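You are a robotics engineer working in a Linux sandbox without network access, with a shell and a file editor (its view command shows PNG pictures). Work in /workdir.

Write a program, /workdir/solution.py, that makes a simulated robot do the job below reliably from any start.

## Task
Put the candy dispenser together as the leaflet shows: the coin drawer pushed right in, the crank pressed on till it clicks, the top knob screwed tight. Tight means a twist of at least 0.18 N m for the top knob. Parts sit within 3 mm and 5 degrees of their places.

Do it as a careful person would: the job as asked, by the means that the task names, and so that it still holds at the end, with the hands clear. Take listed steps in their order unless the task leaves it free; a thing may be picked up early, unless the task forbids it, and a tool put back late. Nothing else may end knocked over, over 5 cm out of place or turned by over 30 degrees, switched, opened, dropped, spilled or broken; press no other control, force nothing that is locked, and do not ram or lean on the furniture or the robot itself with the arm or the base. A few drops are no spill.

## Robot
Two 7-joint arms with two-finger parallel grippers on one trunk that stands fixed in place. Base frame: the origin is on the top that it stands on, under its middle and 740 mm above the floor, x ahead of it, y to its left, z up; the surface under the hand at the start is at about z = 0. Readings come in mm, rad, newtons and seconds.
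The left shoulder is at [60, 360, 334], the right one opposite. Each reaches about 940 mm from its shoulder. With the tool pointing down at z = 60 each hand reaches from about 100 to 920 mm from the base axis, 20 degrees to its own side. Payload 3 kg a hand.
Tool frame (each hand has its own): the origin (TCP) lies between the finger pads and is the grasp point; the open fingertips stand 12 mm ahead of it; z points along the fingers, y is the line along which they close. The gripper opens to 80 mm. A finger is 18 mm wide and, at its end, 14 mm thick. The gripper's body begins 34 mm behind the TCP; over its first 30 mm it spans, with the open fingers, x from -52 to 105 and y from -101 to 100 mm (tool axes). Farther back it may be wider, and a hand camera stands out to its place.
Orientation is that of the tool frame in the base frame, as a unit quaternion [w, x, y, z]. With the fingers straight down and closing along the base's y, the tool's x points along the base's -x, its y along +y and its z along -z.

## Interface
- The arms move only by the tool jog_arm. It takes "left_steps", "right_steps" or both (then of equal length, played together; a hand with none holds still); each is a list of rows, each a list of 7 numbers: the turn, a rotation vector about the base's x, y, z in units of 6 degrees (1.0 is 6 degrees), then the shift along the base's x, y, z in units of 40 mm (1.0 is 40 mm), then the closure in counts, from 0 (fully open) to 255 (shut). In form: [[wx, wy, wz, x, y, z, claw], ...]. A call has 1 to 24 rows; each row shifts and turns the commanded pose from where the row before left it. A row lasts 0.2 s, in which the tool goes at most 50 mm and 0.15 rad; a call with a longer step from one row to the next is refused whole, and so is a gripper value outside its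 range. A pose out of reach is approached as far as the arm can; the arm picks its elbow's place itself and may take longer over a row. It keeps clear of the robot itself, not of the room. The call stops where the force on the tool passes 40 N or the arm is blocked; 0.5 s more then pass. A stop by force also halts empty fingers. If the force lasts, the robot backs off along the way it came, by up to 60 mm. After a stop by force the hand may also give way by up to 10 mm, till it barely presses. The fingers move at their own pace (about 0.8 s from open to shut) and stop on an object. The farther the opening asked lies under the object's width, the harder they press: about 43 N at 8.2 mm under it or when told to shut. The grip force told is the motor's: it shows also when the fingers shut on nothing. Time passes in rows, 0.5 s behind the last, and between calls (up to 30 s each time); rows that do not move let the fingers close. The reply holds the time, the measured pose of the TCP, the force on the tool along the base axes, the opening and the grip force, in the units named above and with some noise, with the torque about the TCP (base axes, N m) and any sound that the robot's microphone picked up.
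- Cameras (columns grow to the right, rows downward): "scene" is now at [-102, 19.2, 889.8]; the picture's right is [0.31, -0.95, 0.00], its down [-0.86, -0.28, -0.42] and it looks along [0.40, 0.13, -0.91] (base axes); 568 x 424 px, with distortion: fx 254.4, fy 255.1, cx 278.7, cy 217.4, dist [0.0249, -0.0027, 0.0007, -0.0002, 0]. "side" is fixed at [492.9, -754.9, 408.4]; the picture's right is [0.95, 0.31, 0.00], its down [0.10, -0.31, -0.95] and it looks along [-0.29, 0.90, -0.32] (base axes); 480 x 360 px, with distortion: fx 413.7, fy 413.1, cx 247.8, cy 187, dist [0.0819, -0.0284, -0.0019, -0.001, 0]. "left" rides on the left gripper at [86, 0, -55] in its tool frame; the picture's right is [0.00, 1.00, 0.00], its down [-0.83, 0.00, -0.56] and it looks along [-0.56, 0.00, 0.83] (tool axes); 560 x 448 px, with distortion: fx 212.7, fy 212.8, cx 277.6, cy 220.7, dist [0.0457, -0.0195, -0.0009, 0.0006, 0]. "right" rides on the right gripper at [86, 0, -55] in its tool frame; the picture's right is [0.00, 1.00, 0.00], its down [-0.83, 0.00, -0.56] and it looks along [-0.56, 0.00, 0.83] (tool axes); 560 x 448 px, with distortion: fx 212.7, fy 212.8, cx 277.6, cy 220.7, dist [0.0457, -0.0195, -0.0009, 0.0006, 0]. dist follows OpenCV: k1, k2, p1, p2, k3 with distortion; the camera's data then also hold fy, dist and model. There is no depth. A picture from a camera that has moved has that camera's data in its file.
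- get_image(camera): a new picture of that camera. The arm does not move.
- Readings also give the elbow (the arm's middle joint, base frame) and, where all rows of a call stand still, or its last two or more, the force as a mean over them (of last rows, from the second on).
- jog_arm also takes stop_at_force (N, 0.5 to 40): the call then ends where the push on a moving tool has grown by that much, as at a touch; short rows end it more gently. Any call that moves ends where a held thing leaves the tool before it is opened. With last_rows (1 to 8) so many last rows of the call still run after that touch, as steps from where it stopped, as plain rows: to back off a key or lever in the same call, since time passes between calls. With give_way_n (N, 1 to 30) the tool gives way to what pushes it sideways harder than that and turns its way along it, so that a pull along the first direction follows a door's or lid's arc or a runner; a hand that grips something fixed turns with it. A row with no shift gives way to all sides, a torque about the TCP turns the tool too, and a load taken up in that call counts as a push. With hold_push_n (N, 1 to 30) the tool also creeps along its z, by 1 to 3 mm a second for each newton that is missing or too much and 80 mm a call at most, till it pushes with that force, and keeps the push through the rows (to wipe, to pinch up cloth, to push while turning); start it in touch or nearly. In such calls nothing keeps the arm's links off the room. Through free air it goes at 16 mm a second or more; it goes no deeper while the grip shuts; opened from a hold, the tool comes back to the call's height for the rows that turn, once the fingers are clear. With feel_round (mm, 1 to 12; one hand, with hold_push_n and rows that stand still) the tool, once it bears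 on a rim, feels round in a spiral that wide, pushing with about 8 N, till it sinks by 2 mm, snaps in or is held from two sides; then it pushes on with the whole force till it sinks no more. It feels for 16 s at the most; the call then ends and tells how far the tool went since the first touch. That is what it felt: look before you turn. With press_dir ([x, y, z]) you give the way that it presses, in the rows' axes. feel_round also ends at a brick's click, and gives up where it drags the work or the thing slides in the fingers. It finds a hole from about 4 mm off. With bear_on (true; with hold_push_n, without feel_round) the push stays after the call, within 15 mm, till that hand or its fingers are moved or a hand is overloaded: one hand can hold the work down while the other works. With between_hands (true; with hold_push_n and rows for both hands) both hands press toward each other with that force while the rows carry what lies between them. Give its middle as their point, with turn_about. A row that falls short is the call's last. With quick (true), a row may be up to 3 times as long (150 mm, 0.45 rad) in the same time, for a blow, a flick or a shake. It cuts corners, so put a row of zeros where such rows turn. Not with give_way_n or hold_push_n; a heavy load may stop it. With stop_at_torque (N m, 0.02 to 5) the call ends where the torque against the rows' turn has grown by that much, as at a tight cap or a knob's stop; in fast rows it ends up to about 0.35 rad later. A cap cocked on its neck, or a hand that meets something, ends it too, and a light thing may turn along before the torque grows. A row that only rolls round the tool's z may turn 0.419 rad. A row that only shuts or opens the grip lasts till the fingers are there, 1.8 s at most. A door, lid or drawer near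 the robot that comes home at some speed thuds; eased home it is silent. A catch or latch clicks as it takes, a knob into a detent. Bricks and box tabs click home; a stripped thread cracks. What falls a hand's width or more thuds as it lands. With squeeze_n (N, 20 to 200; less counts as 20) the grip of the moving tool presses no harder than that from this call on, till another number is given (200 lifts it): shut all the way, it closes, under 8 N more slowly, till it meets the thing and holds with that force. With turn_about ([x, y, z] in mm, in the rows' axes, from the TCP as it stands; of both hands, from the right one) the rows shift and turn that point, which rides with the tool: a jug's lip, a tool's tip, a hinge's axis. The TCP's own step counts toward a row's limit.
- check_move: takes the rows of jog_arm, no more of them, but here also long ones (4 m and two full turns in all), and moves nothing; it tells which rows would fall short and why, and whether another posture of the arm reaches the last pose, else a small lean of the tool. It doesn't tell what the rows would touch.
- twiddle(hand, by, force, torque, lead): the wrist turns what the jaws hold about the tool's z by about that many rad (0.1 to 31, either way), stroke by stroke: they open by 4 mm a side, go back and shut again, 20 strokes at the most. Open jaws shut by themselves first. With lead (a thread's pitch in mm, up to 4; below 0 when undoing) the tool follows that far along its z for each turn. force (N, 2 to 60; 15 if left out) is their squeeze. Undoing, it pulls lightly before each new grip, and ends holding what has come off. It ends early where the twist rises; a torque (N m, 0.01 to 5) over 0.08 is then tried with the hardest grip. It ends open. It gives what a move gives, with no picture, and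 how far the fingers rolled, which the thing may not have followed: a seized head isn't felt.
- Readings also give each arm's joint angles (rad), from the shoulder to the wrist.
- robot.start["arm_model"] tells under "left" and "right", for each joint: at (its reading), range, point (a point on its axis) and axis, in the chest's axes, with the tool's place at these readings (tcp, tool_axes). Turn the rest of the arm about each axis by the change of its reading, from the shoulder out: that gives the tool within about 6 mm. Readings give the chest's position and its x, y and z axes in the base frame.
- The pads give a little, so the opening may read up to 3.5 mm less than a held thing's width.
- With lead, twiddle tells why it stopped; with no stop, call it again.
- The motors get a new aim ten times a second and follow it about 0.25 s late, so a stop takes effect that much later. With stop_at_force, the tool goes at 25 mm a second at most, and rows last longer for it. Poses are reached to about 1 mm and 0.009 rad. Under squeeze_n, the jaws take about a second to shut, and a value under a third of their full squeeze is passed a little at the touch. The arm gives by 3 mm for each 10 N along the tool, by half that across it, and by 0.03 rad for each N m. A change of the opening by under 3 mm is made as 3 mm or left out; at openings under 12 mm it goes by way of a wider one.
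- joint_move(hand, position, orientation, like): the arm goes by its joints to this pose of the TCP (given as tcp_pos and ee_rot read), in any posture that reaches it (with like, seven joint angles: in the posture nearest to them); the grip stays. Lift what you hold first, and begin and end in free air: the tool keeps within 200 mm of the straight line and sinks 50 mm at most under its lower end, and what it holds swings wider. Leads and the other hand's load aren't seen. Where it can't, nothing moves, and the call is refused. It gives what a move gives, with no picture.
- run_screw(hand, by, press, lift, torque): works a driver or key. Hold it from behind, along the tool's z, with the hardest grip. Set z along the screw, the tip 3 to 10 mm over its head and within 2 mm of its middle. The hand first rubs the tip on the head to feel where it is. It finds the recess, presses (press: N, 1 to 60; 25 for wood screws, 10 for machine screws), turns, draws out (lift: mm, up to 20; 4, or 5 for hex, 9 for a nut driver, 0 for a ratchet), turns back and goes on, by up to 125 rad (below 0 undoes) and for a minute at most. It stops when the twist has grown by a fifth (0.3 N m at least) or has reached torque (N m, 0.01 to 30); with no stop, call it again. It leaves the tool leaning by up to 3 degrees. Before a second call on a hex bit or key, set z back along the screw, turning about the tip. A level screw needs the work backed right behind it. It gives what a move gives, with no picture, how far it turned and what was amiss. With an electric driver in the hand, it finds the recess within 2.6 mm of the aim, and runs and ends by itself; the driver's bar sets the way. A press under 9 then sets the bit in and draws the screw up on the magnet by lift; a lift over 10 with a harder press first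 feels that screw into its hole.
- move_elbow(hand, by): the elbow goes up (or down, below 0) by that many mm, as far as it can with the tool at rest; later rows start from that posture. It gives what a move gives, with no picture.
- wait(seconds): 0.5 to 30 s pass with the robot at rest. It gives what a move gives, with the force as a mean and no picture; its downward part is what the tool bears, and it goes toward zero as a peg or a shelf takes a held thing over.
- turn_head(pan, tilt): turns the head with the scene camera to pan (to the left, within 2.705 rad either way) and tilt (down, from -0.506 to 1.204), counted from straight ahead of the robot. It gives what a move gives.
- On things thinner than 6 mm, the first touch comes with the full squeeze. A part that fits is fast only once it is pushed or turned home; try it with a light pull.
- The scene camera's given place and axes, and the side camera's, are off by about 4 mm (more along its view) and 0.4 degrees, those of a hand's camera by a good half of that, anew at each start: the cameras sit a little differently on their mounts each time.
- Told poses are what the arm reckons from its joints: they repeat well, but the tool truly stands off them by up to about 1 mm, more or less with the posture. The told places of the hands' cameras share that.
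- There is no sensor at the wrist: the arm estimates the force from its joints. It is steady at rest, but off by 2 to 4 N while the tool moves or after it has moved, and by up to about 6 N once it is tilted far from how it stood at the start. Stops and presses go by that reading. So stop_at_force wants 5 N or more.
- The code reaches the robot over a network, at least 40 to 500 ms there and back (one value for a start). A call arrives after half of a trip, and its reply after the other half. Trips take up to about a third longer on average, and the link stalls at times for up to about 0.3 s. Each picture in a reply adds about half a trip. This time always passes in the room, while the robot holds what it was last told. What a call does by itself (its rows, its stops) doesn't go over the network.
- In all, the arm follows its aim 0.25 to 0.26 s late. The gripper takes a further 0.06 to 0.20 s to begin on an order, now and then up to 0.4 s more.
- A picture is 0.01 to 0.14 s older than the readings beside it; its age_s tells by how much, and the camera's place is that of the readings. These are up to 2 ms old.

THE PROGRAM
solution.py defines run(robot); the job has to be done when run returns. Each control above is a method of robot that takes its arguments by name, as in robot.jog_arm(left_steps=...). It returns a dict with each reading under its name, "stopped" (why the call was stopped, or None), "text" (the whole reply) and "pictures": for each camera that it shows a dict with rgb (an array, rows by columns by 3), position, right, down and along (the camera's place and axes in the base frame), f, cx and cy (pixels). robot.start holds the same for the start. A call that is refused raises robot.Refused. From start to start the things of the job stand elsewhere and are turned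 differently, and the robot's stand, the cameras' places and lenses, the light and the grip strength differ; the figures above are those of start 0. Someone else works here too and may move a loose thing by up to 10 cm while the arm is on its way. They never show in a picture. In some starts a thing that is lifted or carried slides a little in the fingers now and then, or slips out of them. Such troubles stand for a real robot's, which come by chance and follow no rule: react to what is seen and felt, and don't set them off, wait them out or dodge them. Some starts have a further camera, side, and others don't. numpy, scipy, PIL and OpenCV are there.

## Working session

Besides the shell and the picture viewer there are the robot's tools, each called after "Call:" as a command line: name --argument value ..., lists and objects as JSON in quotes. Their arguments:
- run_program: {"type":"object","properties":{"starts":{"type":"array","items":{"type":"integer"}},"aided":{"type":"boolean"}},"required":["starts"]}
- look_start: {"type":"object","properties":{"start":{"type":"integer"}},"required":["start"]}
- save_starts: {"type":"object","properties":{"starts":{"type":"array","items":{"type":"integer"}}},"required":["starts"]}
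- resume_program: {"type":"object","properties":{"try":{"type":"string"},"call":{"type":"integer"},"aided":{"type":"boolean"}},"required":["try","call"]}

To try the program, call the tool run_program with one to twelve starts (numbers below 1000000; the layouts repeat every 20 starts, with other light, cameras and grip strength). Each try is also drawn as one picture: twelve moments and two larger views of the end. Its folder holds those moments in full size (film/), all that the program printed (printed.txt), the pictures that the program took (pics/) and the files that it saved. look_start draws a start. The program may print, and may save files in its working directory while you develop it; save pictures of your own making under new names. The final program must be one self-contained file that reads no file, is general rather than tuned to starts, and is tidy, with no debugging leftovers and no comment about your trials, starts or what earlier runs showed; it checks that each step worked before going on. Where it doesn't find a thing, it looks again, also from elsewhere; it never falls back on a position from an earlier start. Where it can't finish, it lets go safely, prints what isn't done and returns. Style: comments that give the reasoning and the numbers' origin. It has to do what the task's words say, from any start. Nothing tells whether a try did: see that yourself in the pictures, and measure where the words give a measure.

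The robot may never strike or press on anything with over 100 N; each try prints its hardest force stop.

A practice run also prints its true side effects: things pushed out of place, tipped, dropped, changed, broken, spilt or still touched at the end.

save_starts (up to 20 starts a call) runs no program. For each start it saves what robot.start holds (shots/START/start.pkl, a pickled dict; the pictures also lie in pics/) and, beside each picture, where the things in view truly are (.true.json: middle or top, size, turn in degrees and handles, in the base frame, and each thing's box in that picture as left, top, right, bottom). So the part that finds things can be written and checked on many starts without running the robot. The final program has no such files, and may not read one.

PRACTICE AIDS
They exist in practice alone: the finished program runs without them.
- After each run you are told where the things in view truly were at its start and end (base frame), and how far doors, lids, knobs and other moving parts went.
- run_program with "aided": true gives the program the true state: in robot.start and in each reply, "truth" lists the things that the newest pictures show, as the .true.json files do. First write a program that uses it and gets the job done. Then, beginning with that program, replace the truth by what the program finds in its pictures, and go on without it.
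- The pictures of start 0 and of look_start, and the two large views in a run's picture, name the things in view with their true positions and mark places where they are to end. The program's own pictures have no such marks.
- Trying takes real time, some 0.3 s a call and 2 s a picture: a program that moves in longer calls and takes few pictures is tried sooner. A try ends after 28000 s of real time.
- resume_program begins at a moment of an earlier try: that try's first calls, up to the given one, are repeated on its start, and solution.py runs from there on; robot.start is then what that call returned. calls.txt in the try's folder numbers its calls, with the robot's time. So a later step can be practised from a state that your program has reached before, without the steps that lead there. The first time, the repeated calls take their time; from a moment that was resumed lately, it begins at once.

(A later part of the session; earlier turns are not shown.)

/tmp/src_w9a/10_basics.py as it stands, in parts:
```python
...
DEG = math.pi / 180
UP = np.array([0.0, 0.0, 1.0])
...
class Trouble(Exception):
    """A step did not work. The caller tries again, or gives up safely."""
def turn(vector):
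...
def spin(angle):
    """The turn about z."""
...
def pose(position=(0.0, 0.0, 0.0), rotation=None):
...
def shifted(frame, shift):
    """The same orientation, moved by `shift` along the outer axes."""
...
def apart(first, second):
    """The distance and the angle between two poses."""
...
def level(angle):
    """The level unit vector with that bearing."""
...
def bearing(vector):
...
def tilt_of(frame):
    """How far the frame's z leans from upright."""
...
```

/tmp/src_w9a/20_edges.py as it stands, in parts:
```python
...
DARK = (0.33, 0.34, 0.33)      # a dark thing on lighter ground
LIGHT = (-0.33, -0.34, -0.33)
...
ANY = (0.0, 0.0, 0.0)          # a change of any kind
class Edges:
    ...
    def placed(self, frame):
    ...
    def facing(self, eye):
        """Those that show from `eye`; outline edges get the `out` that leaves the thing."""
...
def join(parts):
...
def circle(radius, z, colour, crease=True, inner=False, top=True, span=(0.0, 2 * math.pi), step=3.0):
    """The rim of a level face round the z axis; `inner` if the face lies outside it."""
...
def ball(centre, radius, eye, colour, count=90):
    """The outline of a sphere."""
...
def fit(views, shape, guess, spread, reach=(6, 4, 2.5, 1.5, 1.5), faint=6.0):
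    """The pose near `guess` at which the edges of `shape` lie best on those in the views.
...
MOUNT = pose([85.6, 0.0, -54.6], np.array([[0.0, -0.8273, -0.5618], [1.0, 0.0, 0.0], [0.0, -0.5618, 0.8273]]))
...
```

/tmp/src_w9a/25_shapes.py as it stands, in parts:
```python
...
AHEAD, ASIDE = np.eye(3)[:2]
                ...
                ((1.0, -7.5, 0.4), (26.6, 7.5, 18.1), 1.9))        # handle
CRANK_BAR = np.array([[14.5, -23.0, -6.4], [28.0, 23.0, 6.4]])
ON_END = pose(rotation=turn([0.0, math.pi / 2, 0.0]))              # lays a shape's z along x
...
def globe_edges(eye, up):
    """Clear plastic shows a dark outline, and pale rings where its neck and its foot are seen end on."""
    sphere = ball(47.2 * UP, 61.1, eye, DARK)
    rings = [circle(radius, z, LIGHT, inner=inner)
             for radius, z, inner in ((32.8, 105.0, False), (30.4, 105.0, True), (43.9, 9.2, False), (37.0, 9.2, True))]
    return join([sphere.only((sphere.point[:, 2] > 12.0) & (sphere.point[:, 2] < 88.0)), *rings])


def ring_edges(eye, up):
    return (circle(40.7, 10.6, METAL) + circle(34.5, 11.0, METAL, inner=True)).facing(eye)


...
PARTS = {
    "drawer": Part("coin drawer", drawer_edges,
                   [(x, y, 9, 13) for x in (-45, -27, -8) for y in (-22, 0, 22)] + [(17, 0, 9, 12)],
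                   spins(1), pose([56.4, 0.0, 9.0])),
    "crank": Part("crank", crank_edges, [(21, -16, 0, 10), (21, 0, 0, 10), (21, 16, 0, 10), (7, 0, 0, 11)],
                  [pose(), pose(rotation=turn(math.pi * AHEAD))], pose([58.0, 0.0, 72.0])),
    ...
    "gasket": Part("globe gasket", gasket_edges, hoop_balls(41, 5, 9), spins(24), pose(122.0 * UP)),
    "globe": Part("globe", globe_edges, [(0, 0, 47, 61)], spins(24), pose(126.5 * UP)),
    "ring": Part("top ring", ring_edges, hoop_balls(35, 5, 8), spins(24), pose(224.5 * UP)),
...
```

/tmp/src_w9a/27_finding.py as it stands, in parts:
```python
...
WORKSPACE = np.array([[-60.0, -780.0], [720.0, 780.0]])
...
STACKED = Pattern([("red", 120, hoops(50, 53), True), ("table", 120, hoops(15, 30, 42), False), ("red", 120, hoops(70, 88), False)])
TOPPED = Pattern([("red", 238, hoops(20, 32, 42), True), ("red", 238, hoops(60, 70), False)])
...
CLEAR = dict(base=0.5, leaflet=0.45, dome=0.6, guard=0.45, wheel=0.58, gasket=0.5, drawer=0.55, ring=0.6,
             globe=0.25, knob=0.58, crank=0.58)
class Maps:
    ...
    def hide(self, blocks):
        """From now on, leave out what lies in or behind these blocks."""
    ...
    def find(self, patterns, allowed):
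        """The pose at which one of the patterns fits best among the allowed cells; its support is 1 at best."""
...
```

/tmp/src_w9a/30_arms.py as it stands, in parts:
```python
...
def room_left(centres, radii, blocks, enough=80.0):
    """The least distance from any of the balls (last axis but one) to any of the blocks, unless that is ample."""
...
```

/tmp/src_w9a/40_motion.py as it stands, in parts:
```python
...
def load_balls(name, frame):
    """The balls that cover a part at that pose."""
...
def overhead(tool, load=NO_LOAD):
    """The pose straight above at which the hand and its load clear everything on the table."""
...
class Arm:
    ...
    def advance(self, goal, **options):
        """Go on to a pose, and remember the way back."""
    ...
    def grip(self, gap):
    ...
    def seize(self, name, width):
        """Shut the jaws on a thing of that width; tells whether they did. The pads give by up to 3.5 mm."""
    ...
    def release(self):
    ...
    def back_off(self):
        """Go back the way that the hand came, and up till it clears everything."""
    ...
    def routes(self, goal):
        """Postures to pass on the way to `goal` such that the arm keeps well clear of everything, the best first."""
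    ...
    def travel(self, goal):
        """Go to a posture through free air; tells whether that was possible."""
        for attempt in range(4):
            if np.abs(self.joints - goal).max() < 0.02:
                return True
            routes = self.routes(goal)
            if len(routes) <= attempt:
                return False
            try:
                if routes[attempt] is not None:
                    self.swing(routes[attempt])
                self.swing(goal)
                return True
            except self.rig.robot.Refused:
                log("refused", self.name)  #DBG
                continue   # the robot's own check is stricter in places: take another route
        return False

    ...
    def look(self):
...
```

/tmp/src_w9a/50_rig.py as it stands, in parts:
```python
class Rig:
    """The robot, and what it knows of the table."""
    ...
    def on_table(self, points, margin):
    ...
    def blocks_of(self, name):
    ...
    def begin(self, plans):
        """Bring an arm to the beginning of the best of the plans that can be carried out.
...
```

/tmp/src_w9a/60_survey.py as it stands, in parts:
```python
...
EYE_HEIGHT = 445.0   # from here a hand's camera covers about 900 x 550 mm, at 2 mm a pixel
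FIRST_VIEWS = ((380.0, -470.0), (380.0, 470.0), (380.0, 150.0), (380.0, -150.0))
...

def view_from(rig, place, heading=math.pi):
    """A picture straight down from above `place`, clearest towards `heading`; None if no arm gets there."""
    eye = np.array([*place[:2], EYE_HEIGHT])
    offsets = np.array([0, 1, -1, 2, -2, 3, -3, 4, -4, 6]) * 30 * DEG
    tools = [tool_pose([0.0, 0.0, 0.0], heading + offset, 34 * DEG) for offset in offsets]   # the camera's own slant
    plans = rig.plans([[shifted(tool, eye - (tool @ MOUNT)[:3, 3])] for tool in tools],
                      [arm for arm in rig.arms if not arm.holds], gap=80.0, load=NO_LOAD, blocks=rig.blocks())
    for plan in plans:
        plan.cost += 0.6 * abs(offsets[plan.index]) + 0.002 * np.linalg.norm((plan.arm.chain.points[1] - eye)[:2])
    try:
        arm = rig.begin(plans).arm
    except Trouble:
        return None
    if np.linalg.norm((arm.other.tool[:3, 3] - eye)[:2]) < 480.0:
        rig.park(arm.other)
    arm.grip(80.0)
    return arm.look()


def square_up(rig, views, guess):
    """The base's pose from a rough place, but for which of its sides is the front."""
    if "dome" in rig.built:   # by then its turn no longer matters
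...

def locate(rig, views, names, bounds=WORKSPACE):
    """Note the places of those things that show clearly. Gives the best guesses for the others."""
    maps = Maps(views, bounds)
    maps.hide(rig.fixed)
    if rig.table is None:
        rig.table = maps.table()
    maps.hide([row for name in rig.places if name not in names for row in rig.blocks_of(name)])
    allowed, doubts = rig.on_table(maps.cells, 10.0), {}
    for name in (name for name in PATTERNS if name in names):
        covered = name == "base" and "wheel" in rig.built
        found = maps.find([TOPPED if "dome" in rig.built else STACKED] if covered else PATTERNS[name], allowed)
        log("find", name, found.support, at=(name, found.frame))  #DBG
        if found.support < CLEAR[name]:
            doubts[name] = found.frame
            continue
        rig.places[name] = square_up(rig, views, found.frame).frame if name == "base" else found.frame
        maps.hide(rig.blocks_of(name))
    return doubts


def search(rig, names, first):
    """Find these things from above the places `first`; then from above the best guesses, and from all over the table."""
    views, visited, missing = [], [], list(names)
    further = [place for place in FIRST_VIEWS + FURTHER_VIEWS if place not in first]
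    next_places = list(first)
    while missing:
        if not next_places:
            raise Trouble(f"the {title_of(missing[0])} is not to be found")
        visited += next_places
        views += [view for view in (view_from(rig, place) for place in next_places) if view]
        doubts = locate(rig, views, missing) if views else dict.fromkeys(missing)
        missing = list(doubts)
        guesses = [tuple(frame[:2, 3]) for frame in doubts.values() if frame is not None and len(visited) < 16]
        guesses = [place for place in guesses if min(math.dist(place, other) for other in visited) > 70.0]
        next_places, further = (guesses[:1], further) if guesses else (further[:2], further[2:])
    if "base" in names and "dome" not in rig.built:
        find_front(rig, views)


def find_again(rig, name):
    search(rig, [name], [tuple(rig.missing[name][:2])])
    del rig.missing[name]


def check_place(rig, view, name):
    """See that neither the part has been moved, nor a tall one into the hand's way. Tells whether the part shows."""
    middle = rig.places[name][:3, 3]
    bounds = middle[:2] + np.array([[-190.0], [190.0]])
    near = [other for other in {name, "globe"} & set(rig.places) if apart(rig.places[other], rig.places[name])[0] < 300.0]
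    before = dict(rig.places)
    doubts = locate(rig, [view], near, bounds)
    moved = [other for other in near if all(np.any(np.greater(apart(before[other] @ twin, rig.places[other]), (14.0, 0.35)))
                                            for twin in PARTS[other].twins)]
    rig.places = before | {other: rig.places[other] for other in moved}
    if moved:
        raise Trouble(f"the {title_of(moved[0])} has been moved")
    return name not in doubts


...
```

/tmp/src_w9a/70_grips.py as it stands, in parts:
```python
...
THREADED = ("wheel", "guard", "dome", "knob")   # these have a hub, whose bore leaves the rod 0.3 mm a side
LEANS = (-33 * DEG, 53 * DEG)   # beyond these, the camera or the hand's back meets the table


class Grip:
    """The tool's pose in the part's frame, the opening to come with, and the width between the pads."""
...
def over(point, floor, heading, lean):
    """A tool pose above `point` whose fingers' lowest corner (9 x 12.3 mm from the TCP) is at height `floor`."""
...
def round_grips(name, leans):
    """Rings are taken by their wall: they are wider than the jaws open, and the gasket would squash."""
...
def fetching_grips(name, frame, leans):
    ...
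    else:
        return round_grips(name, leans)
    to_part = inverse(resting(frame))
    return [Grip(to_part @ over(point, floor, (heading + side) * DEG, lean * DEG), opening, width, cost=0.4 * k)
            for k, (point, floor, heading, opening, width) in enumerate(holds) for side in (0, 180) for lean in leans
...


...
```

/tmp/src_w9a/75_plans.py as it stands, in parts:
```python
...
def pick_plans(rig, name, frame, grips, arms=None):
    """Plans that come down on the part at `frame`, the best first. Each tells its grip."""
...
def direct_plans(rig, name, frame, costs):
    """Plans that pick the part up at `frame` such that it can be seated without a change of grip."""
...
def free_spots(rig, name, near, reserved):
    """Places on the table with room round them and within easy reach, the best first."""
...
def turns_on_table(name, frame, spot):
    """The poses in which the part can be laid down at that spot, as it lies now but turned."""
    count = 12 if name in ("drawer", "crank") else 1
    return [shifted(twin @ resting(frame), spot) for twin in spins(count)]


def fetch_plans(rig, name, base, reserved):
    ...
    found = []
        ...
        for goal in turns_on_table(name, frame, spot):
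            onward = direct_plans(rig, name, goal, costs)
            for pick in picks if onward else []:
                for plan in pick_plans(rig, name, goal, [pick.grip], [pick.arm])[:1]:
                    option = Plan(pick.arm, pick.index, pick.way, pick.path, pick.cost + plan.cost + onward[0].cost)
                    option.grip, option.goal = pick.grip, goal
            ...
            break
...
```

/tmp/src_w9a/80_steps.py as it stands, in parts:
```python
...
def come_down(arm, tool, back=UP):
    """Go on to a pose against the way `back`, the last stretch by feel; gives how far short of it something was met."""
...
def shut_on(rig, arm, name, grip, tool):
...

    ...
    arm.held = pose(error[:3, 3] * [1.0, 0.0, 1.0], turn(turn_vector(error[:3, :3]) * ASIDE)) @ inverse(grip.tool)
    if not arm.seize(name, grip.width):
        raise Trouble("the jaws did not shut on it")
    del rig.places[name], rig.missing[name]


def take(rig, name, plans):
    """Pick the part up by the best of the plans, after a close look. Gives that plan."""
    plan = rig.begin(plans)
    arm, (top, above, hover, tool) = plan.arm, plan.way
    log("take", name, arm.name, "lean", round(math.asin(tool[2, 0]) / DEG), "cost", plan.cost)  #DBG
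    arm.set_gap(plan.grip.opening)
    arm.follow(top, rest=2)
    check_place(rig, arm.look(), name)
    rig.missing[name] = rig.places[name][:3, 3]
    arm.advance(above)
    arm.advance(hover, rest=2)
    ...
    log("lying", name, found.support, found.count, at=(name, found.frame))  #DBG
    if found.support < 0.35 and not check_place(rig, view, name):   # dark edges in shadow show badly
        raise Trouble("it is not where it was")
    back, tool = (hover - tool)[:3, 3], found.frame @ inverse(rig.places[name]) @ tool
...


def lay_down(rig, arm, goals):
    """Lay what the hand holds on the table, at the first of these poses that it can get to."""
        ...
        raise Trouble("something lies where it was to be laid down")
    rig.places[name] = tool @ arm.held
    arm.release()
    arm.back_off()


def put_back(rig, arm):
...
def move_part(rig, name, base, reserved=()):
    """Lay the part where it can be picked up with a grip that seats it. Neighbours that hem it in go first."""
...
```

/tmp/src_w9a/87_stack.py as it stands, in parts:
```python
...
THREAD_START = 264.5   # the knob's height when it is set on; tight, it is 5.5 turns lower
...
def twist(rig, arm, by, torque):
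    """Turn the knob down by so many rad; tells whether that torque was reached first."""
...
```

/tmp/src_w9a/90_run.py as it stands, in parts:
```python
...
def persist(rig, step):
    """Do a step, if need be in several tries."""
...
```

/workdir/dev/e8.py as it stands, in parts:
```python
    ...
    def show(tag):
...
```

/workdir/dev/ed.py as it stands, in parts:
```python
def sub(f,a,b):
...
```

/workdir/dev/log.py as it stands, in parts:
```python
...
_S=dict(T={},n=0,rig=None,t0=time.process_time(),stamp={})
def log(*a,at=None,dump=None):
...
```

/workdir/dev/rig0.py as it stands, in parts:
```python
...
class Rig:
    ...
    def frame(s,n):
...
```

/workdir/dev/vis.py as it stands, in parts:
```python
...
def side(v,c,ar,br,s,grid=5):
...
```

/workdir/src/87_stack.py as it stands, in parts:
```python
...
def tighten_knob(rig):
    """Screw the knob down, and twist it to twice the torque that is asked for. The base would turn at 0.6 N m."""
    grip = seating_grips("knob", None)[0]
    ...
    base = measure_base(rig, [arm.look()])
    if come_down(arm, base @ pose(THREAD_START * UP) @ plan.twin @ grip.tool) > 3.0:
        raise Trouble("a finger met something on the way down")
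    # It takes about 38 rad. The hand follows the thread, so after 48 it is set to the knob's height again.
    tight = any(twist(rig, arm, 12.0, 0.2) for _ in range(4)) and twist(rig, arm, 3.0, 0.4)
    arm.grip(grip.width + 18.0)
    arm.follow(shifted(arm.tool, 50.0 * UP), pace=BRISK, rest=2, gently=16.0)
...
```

```bash
cd /workdir && cat > /tmp/e.py <<'E'
exec(open('/workdir/dev/ed.py').read())
# shapes
sub('25_shapes.py','''CRANK_BAR = np''','''GLOBE_MIDDLE, GLOBE_RADIUS = 47.2 * UP, 61.1
CRANK_BAR = np''')
sub('25_shapes.py','sphere = ball(47.2 * UP, 61.1, eye, DARK)','sphere = ball(GLOBE_MIDDLE, GLOBE_RADIUS, eye, DARK)')
sub('25_shapes.py','''def ring_edges(eye, up):''','''GLOBE_COLLARS = join(circle(radius, z, colour, crease=False, inner=radius == radii[0], top=z == heights[1])
                     for radii, heights in (((30.4, 32.8), (98.5, 105.0)), ((37.0, 39.5), (0.0, 7.0)))
                     for radius in radii for z in heights for colour in (LIGHT, ANY)).placed(pose(-GLOBE_MIDDLE))


def collar_edges(eye, up):
    """The globe's neck and foot about the middle of its sphere. From the side they show as faint, mostly pale bands."""
    return GLOBE_COLLARS.facing(eye)


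def tipped_globe(place, heading, tilt):
    """The pose of the globe while it lies on its sphere, with the neck towards `heading`."""
    return pose([*place[:2], 60.0], spin(heading) @ turn(tilt * ASIDE)) @ pose(-GLOBE_MIDDLE)


def is_tipped(name, frame):
    return name == "globe" and tilt_of(frame) > 0.3


def ring_edges(eye, up):''')
sub('25_shapes.py','[(0, 0, 47, 61)]','[(*GLOBE_MIDDLE, GLOBE_RADIUS)]')
# survey
sub('60_survey.py','''def view_from(rig, place, heading=math.pi):
    """A picture straight down from above `place`, clearest towards `heading`; None if no arm gets there."""
    eye = np.array([*place[:2], EYE_HEIGHT])''','''def view_from(rig, place, heading=math.pi, height=EYE_HEIGHT):
    """A picture straight down from above `place`, clearest towards `heading`; None if no arm gets there."""
    eye = np.array([*place[:2], height])''')
sub('60_survey.py','''    plans = rig.plans([[shifted(tool, eye - (tool @ MOUNT)[:3, 3])] for tool in tools],
''','''    tools = [shifted(tool, eye - (tool @ MOUNT)[:3, 3]) for tool in tools]
    plans = rig.plans([[overhead(tool), tool] for tool in tools],
''')
sub('60_survey.py','''        arm = rig.begin(plans).arm
    except Trouble:
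        return None
''','''        plan = rig.begin(plans)
    except Trouble:
        return None
    arm = plan.arm
''')
sub('60_survey.py','''    arm.grip(80.0)
    return arm.look()
''','''    arm.grip(80.0)
    arm.advance(plan.way[1], rest=2)
    view = arm.look()
    arm.back_off()
    return view
''')
sub('60_survey.py','''def locate(rig, views, names, bounds=WORKSPACE):
    """Note the places of those things that show clearly. Gives the best guesses for the others."""''','''def middle_of(name, frame):
    return load_balls(name, frame)[:, :3].mean(0) * [1.0, 1.0, 0.0]


def locate(rig, views, names, jostled=(), bounds=WORKSPACE):
    """Note the places of those things that show clearly. Gives the best guesses for the others.

    The `jostled` parts are looked for near their known places only, which they keep unless they show.
    """''')
sub('60_survey.py','''    maps.hide([row for name in rig.places if name not in names for row in rig.blocks_of(name)])
    allowed, doubts = rig.on_table(maps.cells, 10.0), {}
    for name in (name for name in PATTERNS if name in names):
        covered = name == "base" and "wheel" in rig.built
        found = maps.find([TOPPED if "dome" in rig.built else STACKED] if covered else PATTERNS[name], allowed)
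        log("find", name, found.support, at=(name, found.frame))  #DBG
        if found.support < CLEAR[name]:
            doubts[name] = found.frame
            continue
        rig.places[name] = square_up(rig, views, found.frame).frame if name == "base" else found.frame
        maps.hide(rig.blocks_of(name))
''','''    sought = [name for name in PATTERNS if name in names or name in jostled]
    maps.hide([row for name in rig.places if name not in sought for row in rig.blocks_of(name)])
    allowed = rig.on_table(maps.cells, 10.0) & (room_left(maps.cells[..., None, :], np.zeros(1), rig.fixed) > 15.0)
    doubts = {}
    for name in sought:
        covered = name == "base" and "wheel" in rig.built
        near = name in names or np.linalg.norm(maps.cells - middle_of(name, rig.places[name]), axis=-1) < 80.0
        found = maps.find([TOPPED if "dome" in rig.built else STACKED] if covered else PATTERNS[name], allowed & near)
        log("find", name, found.support, at=(name, found.frame))  #DBG
        if found.support >= CLEAR[name]:
            rig.places[name] = square_up(rig, views, found.frame).frame if name == "base" else found.frame
        elif name in names:
            doubts[name] = found.frame
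            continue
        maps.hide(rig.blocks_of(name))
''')
sub('60_survey.py','def search(rig, names, first):','def search(rig, names, first, jostled=()):')
sub('60_survey.py','doubts = locate(rig, views, missing) if views','doubts = locate(rig, views, missing, jostled) if views')
sub('60_survey.py','''def find_again(rig, name):
    search(rig, [name], [tuple(rig.missing[name][:2])])
    del rig.missing[name]
''','''def measure_globe(rig):
    """The globe's pose from close views all round: after a fall it may lie on any side."""
    middle = middle_of("globe", rig.places["globe"])
    views = [view_from(rig, middle - 95.0 * level(heading), heading, 275.0) for heading in np.arange(4) * 90 * DEG]
    views = [view for view in views if view]
    sphere = fit(views, lambda eye, up: ball(np.zeros(3), GLOBE_RADIUS, eye, DARK), pose(middle + 54.0 * UP),
                 [8.0, 8.0, 8.0, 0.0, 0.0, 0.0], reach=(14, 9, 6, 4, 2.5, 1.5))
    middle = sphere.frame[:3, 3]
    log("sphere", len(views), sphere.support, middle)  #DBG
    if sphere.support < 0.2:
        raise Trouble("the globe does not show from close by")
    if middle[2] < 53.0:   # only on its foot does it stand so low
        return pose(middle * [1.0, 1.0, 0.0])
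    axes = [spin(heading) @ turn(tilt * ASIDE) for tilt in np.arange(30, 181, 10) * DEG
            for heading in np.linspace(0.0, 2 * math.pi, max(1, round(36 * math.sin(tilt))), endpoint=False)]
    fits = [fit(views, collar_edges, pose(middle, axis), [0.0, 0.0, 0.0, 0.05, 0.05, 0.0], (4,), 5.0) for axis in axes]
    fits = [fit(views, collar_edges, found.frame, [1.0, 1.0, 1.0, 0.1, 0.1, 0.0], (4, 2.5, 1.5, 1.5), 5.0)
            for found in sorted(fits, key=lambda found: -found.support)[:20]]
    best = max(fits, key=lambda found: found.support).frame
    log("axis", sorted({(round(f.support, 2), round(tilt_of(f.frame) / DEG / 5) * 5, round(bearing(f.frame[:3, 2]) / DEG / 5) * 5) for f in fits})[::-1][:6], _S["T"].get("globe", {}).get("tilt"))  #DBG
    return tipped_globe(middle, bearing(best[:3, 2]), tilt_of(best))


def find_again(rig, name):
    """Find a thing anew, and the parts that it may have knocked against. Repeated setbacks call for more views."""
    place = rig.missing[name][:2]
    jostled = [other for other in rig.places
               if other in PARTS and other != name and math.dist(rig.places[other][:2, 3], place) < 350.0]
    search(rig, [name], [tuple(place), *FIRST_VIEWS * (rig.setbacks % 3 == 0 < rig.setbacks)], jostled)
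    if name == "globe":
        rig.places[name] = measure_globe(rig)
    del rig.missing[name]
''')
sub('60_survey.py','''    middle = rig.places[name][:3, 3]
    bounds = middle[:2] + np.array([[-190.0], [190.0]])''','''    bounds = rig.places[name][:2, 3] + np.array([[-190.0], [190.0]])''')
sub('60_survey.py','''    doubts = locate(rig, [view], near, bounds)
    moved = [other for other in near if all(np.any(np.greater(apart(before[other] @ twin, rig.places[other]), (14.0, 0.35)))
                                            for twin in PARTS[other].twins)]
''','''    doubts = locate(rig, [view], near, bounds=bounds)
    moved = [other for other in near if has_moved(other, before[other], rig.places[other])]
''')
sub('60_survey.py','''def check_place(rig, view, name):''','''def has_moved(name, before, now):
    """Whether two poses of a part differ by more than those found by its pattern do."""
    turned = name != "globe" and all(apart(before @ twin, now)[1] > 0.35 for twin in PARTS[name].twins)
    return turned or math.dist(middle_of(name, before), middle_of(name, now)) > 14.0


def check_place(rig, view, name):''')
# grips
sub('70_grips.py','''    else:
        return round_grips(name, leans)
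''','''    elif name == "globe" and tilt_of(frame) > NECK_OUT_OF_REACH:   # by the wall of its foot, which is 7 mm high
        return [Grip(pose(rotation=turn(math.pi * AHEAD)) @ over((38.3, 0.0), -6.0, side * 90 * DEG, lean * DEG), 26.0, 5.0,
                     abs(lean) / 40.0) for side in (-1, 1) for lean in leans]
    else:
        return round_grips(name, leans)
''')
sub('70_grips.py','''the hand's back meets the table
''','''the hand's back meets the table
NECK_OUT_OF_REACH = 100 * DEG   # the tilt from which the globe overhangs its neck
''')
# plans
sub('75_plans.py','''    """The poses in which the part can be laid down at that spot, as it lies now but turned."""
''','''    """The poses in which the part can be laid down at that spot: as it lies now but turned, the globe more upright."""
    if name == "globe":
        if tilt_of(frame) <= NECK_OUT_OF_REACH:
            return [pose(spot)]
        return [tipped_globe(spot, heading * DEG, tilt * DEG) for heading in range(0, 360, 60) for tilt in (65, 90)]
''')
sub('75_plans.py','''            onward = direct_plans(rig, name, goal, costs)
''','''            onward = [tilt_of(goal)] if is_tipped(name, goal) else [plan.cost for plan in direct_plans(rig, name, goal, costs)]
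''')
sub('75_plans.py','onward[0].cost)','onward[0])')
# steps
sub('80_steps.py','''    if not arm.seize(name, grip.width):
        raise''','''    if not arm.seize(name, grip.width):
        arm.grip(grip.opening)   # as they came, so that nothing stays wedged between them
        raise''')
sub('80_steps.py','''    plan = rig.begin(plans)
    arm, (top, above, hover, tool) = plan.arm, plan.way
''','''    rig.missing[name] = middle_of(name, rig.places[name])
    plan = rig.begin(plans)
    arm, (top, above, hover, tool) = plan.arm, plan.way
''')
sub('80_steps.py','''    rig.missing[name] = rig.places[name][:3, 3]
    arm.advance(above)''','''    arm.advance(above)''')
sub('80_steps.py','''    if found.support < 0.35 and not check_place(rig, view, name):   # dark edges in shadow show badly
        raise''','''    # Dark edges in shadow show badly, so the pattern has a say too; but it cannot tell whether the globe stands.
    if found.support < 0.35 and (name == "globe" and not rig.setbacks or not check_place(rig, view, name)):
        raise''')
sub('80_steps.py','''    rig.places[name] = tool @ arm.held
    arm.release()
''','''    rig.places[name] = tool @ arm.held
    if is_tipped(name, rig.places[name]):   # it may roll on
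        rig.missing[name] = middle_of(name, rig.places[name])
    arm.release()
''')
# run
sub('90_run.py','''            find_again(rig, name)


def give_up''','''            find_again(rig, name)
    for _ in range(3):   # a globe that lies on its neck takes two grips to stand up again
        if is_tipped("globe", rig.places.get("globe", pose())):
            move_part(rig, "globe", rig.places["base"])
            if "globe" in rig.missing:
                find_again(rig, "globe")


def give_up''')
# knob
sub('87_stack.py','''    """Screw the knob down, and twist it to twice the torque that is asked for. The base would turn at 0.6 N m."""''',
 '''    """Screw the knob down, and twist it well past the torque that is asked for."""''')
sub('87_stack.py','''    if come_down(arm, base @ pose(THREAD_START * UP) @ plan.twin @ grip.tool) > 3.0:
''','''    height = PARTS["knob"].seat[2, 3] + 1.0 if rig.setbacks else THREAD_START   # a later try finds it further down
    if come_down(arm, base @ pose(height * UP) @ plan.twin @ grip.tool) > 3.0:
''')
sub('87_stack.py','''    tight = any(twist(rig, arm, 12.0, 0.2) for _ in range(4)) and twist(rig, arm, 3.0, 0.4)
''','''    # A weak grip slips short of 0.32 N m; it is then enough that 0.21 is met again at once.
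    tight = any(twist(rig, arm, 12.0, 0.21) for _ in range(4)) and (twist(rig, arm, 1.0, 0.32) or twist(rig, arm, 1.0, 0.21))
''')
sub('40_motion.py','''            except self.rig.robot.Refused:
                log("refused", self.name)  #DBG
''','''            except self.rig.robot.Refused:
                log("refused", self.name, self.joints, routes[attempt], goal, str(__import__("sys").exc_info()[1])[:200])  #DBG
''')
E
python3 /tmp/e.py && cat > dev/e40.py <<'E'

# experiment: tip the globe over on purpose, and let the program's recovery stand it up
def run(robot):
    rig=Rig(robot); persist(rig,survey)
    rng=np.random.default_rng(int(abs(rig.places['globe'][0,3])))
    for n in range(3):
        def tip(rig):
            plan=take(rig,'globe',pick_plans(rig,'globe',rig.places['globe'],round_grips('globe',(-27,-14) if n!=1 else (0,))))
            arm=plan.arm
            T=(100,70,115)[n]*DEG
            spots=free_spots(rig,'globe',np.array([400,0,0.]),[])[:4]
            goals=[shifted(tipped_globe(s,h*DEG,T),(15,25,25)[n]*UP) for s in spots for h in range(0,360,45)]
            lay_down(rig,arm,goals)
        try: tip(rig)
        except Trouble as t: log('TIP FAILED',t)
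        log('TIPPED')
        done=[]
        def step(rig):
            if not rig.setbacks: raise Trouble('start')
        persist(rig,step)
        log('AFTER',rig.places['globe'][:3,3],tilt_of(rig.places['globe'])/DEG)
        view_from(rig,rig.places['globe'][:2,3]); log('TRUTH',_S['T']['globe'])
E
./build.sh dev/log.py dev/e40.py && echo ok
```

```text
ok
```

Call:
run_program --starts '[140,145]' --aided true

```text
start 140: the program ran to its end; ended at 782 s after 403 calls; force stops 0; side effects: none; picture: runs/038_start140/film.png
truly, at the start (base frame, mm): candy dispenser base middle [402.0, 8.0, 134.0], turned -79.0 degrees; dispensing wheel middle [105.0, 510.0, 11.0], turned 14.0 degrees; guard plate middle [224.0, -260.0, 9.0], turned -94.0 degrees; globe gasket middle [135.0, 20.0, 5.0], turned -177.0 degrees; dispenser globe middle [439.0, 307.0, 53.0], turned -180.0 degrees; top ring middle [371.0, -134.0, 6.0], turned -91.0 degrees; dispenser dome middle [386.0, 570.0, 14.0], turned 58.0 degrees; coin drawer middle [301.0, 313.0, 11.0], turned -11.0 degrees; dispenser crank middle [285.0, -102.0, 14.0], turned -115.0 degrees; top knob middle [69.0, -169.0, 13.0], turned 148.0 degrees; leaflet middle [593.0, -85.0, 133.0], turned -91.0 degrees
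truly, at the end (base frame, mm): 
v36 SETBACK the globe has been moved [d04]
 489/165 v41 find dome 0.94 | true-est [-1.  1.  0.]
 489/167 v41 find drawer 0.88 | true-est [-1.4 -0.8  0. ] yaw -1
 489/168 v41 find globe 0.90 | true-est [-1.   1.   0.5]
 528/170 v45 sphere 4 0.75 [527.5 348.8  56.2]
 528/179 v45 axis [(0.34, 180, -90), (0.33, 175, -125), (0.31, 175, -5), (0.3, 175, 120), (0.3, 175, -175), (0.29, 175, -60)] 180
 559/209 v45 take globe left lean 0 cost 1.98
 561/209 v46 find globe 0.87 | true-est [0.5 0.6 0.5]
 563/209 v47 lying globe 0.27 368 | true-est [-0.6  0.6 -1.7]
 563/209 v47 find globe 0.76 | true-est [ -5.5 -17.4   0.5]
 563/209 v47 SETBACK the globe has been moved [d05]
 571/210 v48 find dome 0.89 | true-est [-4.  1.  0.]
 571/212 v48 find drawer 0.86 | true-est [-4.4 -0.8  0. ] yaw -1
 571/212 v48 find globe 0.86 | true-est [-1.   1.   0.5]
 608/215 v52 sphere 4 0.77 [527.5 348.6  56.6]
 608/223 v52 axis [(0.36, 180, -85), (0.31, 175, 120), (0.3, 175, -120), (0.3, 175, -180), (0.29, 175, 0), (0.29, 175, -70)] 180
 640/252 v52 take globe left lean 1 cost 2.00
 641/252 v53 find globe 0.87 | true-est [-2.4  0.3  0.5]
 644/252 v54 lying globe 0.24 369 | true-est [-0.5  0.8 -1.7]
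 644/252 v54 find globe 0.77 | true-est [0.6 0.3 0.5]
 674/254 v54    > heard: thud
 675/254 v55 find dome 0.90 | true-est [-4.  1.  0.] (old)
 675/256 v55 find drawer 0.81 | true-est [-4.4 -0.8  0. ] yaw -1 (old)
 675/256 v55 find globe 0.79 | true-est [3.  4.  0.5] (old)
 708/259 v59 sphere 4 0.42 [540.5 322.1  50.9]
 708/259 v59 AFTER [540.5 322.1   0. ] 0.00
 712/259 v60 TRUTH {'name': 'dispenser globe', 'centre': [540.0, 322.0, 53.0], 'size': [121.0, 121.0, 105.0], 'yaw': 127.0, 'tilt': 180, 'foot_top_z': [0.0, 105.0]}
 717/261 v60 take globe left lean -14 cost 1.35
 718/261 v61 find globe 0.74 | true-est [-2.5  6.9  0.5] (old)
 721/261 v62 lying globe 0.29 374 | true-est [-2.   6.5  0.5] (old)
 721/261 v62 find globe 0.16 | true-est [0.5 0.9 0.5] (old)
 721/261 v62 TIP FAILED it is not where it was
 721/261 v62 TIPPED
 721/261 v62 SETBACK start [d06]
 728/262 v63 find dome 0.89 | true-est [-4.  4.  0.] (old)
 728/264 v63 find drawer 0.86 | true-est [-4.4 -0.8  0. ] yaw -1 (old)
 728/265 v63 find globe 0.87 | true-est [0.  1.  0.5] (old)
 778/268 v67 sphere 4 0.40 [541.4 321.4  51.2]
 778/268 v67 AFTER [541.4 321.4   0. ] 0.00
 782/268 v68 TRUTH {'name': 'dispenser globe', 'centre': [540.0, 322.0, 53.0], 'size': [121.0, 121.0, 105.0], 'yaw': 127.0, 'tilt': 180, 'foot_top_z': [0.0, 105.0]}

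start 145: the program crashed; ended at 62 s after 33 calls; force stops 0; side effects: gum globe is still touched; picture: runs/038_start145/film.png
truly, at the start (base frame, mm): candy dispenser base middle [302.0, 28.0, 134.0], turned -24.0 degrees; dispensing wheel middle [97.0, 105.0, 11.0], turned -101.0 degrees; guard plate middle [286.0, -437.0, 9.0], turned -114.0 degrees; globe gasket middle [325.0, -133.0, 5.0], turned -140.0 degrees; dispenser globe middle [464.0, 212.0, 53.0], turned 140.0 degrees; top ring middle [489.0, -39.0, 6.0], turned -17.0 degrees; dispenser dome middle [436.0, 397.0, 14.0], turned -107.0 degrees; coin drawer middle [211.0, 248.0, 11.0], turned 21.0 degrees; dispenser crank middle [242.0, -267.0, 9.0], turned -56.0 degrees; top knob middle [108.0, -211.0, 13.0], turned -69.0 degrees; leaflet middle [522.0, -364.0, 133.0], turned -92.0 degrees
truly, at the end (base frame, mm): candy dispenser base middle [302.0, 28.0, 134.0], turned -24.0 degrees; dispensing wheel middle [97.0, 105.0, 11.0], turned -101.0 degrees; guard plate middle [286.0, -437.0, 9.0], turned -114.0 degrees; globe gasket middle [325.0, -133.0, 5.0], turned -140.0 degrees; dispenser globe middle [464.0, 212.0, 387.0], turned 141.0 degrees; top ring middle [489.0, -39.0, 6.0], turned -17.0 degrees; dispenser dome middle [436.0, 397.0, 14.0], turned -107.0 degrees; coin drawer middle [211.0, 248.0, 11.0], turned 21.0 degrees; dispenser crank middle [242.0, -267.0, 9.0], turned -56.0 degrees; top knob middle [108.0, -211.0, 13.0], turned -69.0 degrees
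  19/  3 v4 find base 0.77 | true-est [-7.  4.  0.] yaw -114
  19/ 12 v4 find leaflet 0.68 | true-est [ 3. -4.  0.]
  19/ 12 v4 find dome 0.92 | true-est [1. 1. 0.]
  19/ 13 v4 find guard 0.92 | true-est [1. 1. 0.] yaw -2
  19/ 14 v4 find wheel 0.87 | true-est [ 1.  0. -0.] yaw 3
  19/ 14 v4 find gasket 0.81 | true-est [ 1.  -1.   0.3]
  19/ 17 v4 find drawer 0.87 | true-est [-3.2 -2.2  0. ] yaw 1
  19/ 17 v4 find ring 0.90 | true-est [0.  0.  0.5]
  19/ 17 v4 find globe 0.59 | true-est [-1.  -1.   0.5]
  19/ 18 v4 find knob 0.93 | true-est [0. 2. 0.]
  19/ 22 v4 find crank 0.85 | true-est [-0.4  0.5 -0. ] yaw -6
  19/ 23 v4 front [np.float64(0.999875288588883), np.float64(0.9999055852307471), None, np.float64(0.0)]
  43/ 25 v4 take globe right lean -14 cost 1.26
  44/ 25 v5 find globe 0.69 | true-est [0.  0.  0.5]
  47/ 25 v6 lying globe 0.51 375 | true-est [ 0.1 -0.   0.5]
  62/ 26 v6 TIP FAILED no arm can get there
  62/ 26 v6 TIPPED
  62/ 26 v6 SETBACK start [d01]
Traceback (most recent call last):
  File "solution.py", line 2664, in run
    log('AFTER',rig.places['globe'][:3,3],tilt_of(rig.places['globe'])/DEG)
                ~~~~~~~~~~^^^^^^^^^
KeyError: 'globe'
```

```bash
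cd /workdir && grep -v "find dome\|find drawer" runs/038_start140/printed.txt | sed -n 12,70p | cut -c1-230; grep -n "claw 255" runs/038_start140/full.txt | grep "1 rows" | cut -c1-200
```

```text
  51/ 26 v5 take globe left lean -14 cost 1.47
  52/ 26 v6 find globe 0.84 | true-est [ 2.  -1.   0.5]
  54/ 27 v7 lying globe 0.65 375 | true-est [-0.3  0.7  0.5]
  67/ 27 v7 TIP FAILED the jaws did not shut on it
  67/ 27 v7 TIPPED
  67/ 27 v7 SETBACK start [d01]
  75/ 30 v8 find globe 0.81 | true-est [0.  2.  0.5]
 124/ 33 v12 sphere 4 0.75 [429.6 236.2  46.9]
 124/ 33 v12 AFTER [429.6 236.2   0. ] 0.00
 128/ 33 v13 TRUTH {'name': 'dispenser globe', 'centre': [429.0, 236.0, 53.0], 'size': [121.0, 121.0, 105.0], 'yaw': -180.0, 'tilt': 0, 'foot_top_z': [0.0, 105.0]}
 137/ 34 v13 take globe right lean 0 cost 0.31
 139/ 35 v14 find globe 0.86 | true-est [0.4 0.8 0.5]
 142/ 35 v15 lying globe 0.55 391 | true-est [-0.6  0.6  0.5]
 171/ 37 v15 TIPPED
 171/ 37 v15 SETBACK start [d02]
 181/ 41 v16 find globe 0.56 | true-est [1.  0.  5.5]
 220/ 43 v20 sphere 4 0.70 [361.1 501.5  59.6]
 220/ 52 v20 axis [(0.34, 125, -125), (0.26, 130, -120), (0.24, 120, -120), (0.23, 120, -130), (0.22, 110, -125), (0.22, 110, -140)] 125
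 251/ 77 v20 take globe left lean 50 cost 1.99
 252/ 77 v21 find globe 0.69 | true-est [-2.7  2.7  5.5]
 255/ 77 v22 lying globe 0.27 320 | true-est [-0.6 -0.2  1.2]
 255/ 77 v22 find globe 0.78 | true-est [0.3 8.7 5.5]
 266/ 77 v22 SETBACK the jaws did not shut on it [d03]
 274/ 79 v23 find wheel 0.85 | true-est [ 0.  0. -0.] yaw -2
 274/ 81 v23 find globe 0.73 | true-est [-3.   3.   5.5]
 310/ 84 v27 sphere 4 0.60 [397.1 475.9  59.6]
 310/ 91 v27 axis [(0.3, 125, -145), (0.26, 130, -150), (0.26, 120, -150), (0.24, 125, -140), (0.22, 150, 20), (0.22, 120, -160)] 125
 342/115 v27 take globe left lean 50 cost 1.98
 343/116 v28 find globe 0.54 | true-est [-0.3  0.9  5.5]
 345/116 v29 lying globe 0.17 322 | true-est [-0.7  0.8  1.2]
 345/116 v29 find globe 0.73 | true-est [5.7 3.9 5.5]
 371/117 v29    > heard: thud
 372/119 v30 find globe 0.82 | true-est [-1.   4.   0.5]
 424/123 v34 sphere 4 0.63 [527.2 348.6  56.3]
 424/131 v34 axis [(0.37, 180, -55), (0.3, 175, 120), (0.3, 175, 0), (0.3, 175, -120), (0.3, 175, -180), (0.29, 175, -60)] 180
 455/161 v34 take globe left lean 0 cost 1.98
 457/161 v35 find globe 0.87 | true-est [-1.9 -2.1  0.5]
 460/161 v36 lying globe 0.27 368 | true-est [-0.3 -3.3 -1.7]
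 460/161 v36 find globe 0.76 | true-est [ -7.9 -17.1   0.5]
 460/161 v36 SETBACK the globe has been moved [d04]
 489/168 v41 find globe 0.90 | true-est [-1.   1.   0.5]
 528/170 v45 sphere 4 0.75 [527.5 348.8  56.2]
 528/179 v45 axis [(0.34, 180, -90), (0.33, 175, -125), (0.31, 175, -5), (0.3, 175, 120), (0.3, 175, -175), (0.29, 175, -60)] 180
 559/209 v45 take globe left lean 0 cost 1.98
 561/209 v46 find globe 0.87 | true-est [0.5 0.6 0.5]
 563/209 v47 lying globe 0.27 368 | true-est [-0.6  0.6 -1.7]
 563/209 v47 find globe 0.76 | true-est [ -5.5 -17.4   0.5]
 563/209 v47 SETBACK the globe has been moved [d05]
 571/212 v48 find globe 0.86 | true-est [-1.   1.   0.5]
 608/215 v52 sphere 4 0.77 [527.5 348.6  56.6]
 608/223 v52 axis [(0.36, 180, -85), (0.31, 175, 120), (0.3, 175, -120), (0.3, 175, -180), (0.29, 175, 0), (0.29, 175, -70)] 180
 640/252 v52 take globe left lean 1 cost 2.00
 641/252 v53 find globe 0.87 | true-est [-2.4  0.3  0.5]
 644/252 v54 lying globe 0.24 369 | true-est [-0.5  0.8 -1.7]
 644/252 v54 find globe 0.77 | true-est [0.6 0.3 0.5]
 674/254 v54    > heard: thud
 675/256 v55 find globe 0.79 | true-est [3.  4.  0.5] (old)
 708/259 v59 sphere 4 0.42 [540.5 322.1  50.9]
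 708/259 v59 AFTER [540.5 322.1   0. ] 0.00
24:65.2 v7 jog_arm left 1 rows d=[0. 0. 0.] claw 255  | pos [438.8, 306.2, 112.8] F [0.8, -0.7, -1.1] M [0.03, 0.21, 0.01] gap 0.0 | 
58:148.1 v15 jog_arm right 1 rows d=[0. 0. 0.] claw 255  | pos [429.6, 235.2, 111.9] F [1.0, 1.0, -0.3] M [-0.2, -0.19, 0.17] gap 67.3 | 
97:265.2 v22 jog_arm left 1 rows d=[0. 0. 0.] claw 255  | pos [351.7, 552.8, 100.0] F [0.5, -3.1, -2.9] M [0.0, 0.35, -0.2] gap 8.8 | 
123:351.4 v29 jog_arm left 1 rows d=[0. 0. 0.] claw 255  | pos [458.0, 474.6, 85.1] F [1.1, -2.7, -2.0] M [0.18, 0.14, -0.16] gap 4.1 | 
216:651.0 v54 jog_arm left 1 rows d=[0. 0. 0.] claw 255  | pos [497.6, 373.8, 112.4] F [-0.4, 0.2, -1.0] M [0.03, 0.04, 0.17] gap 3.7 | 
```

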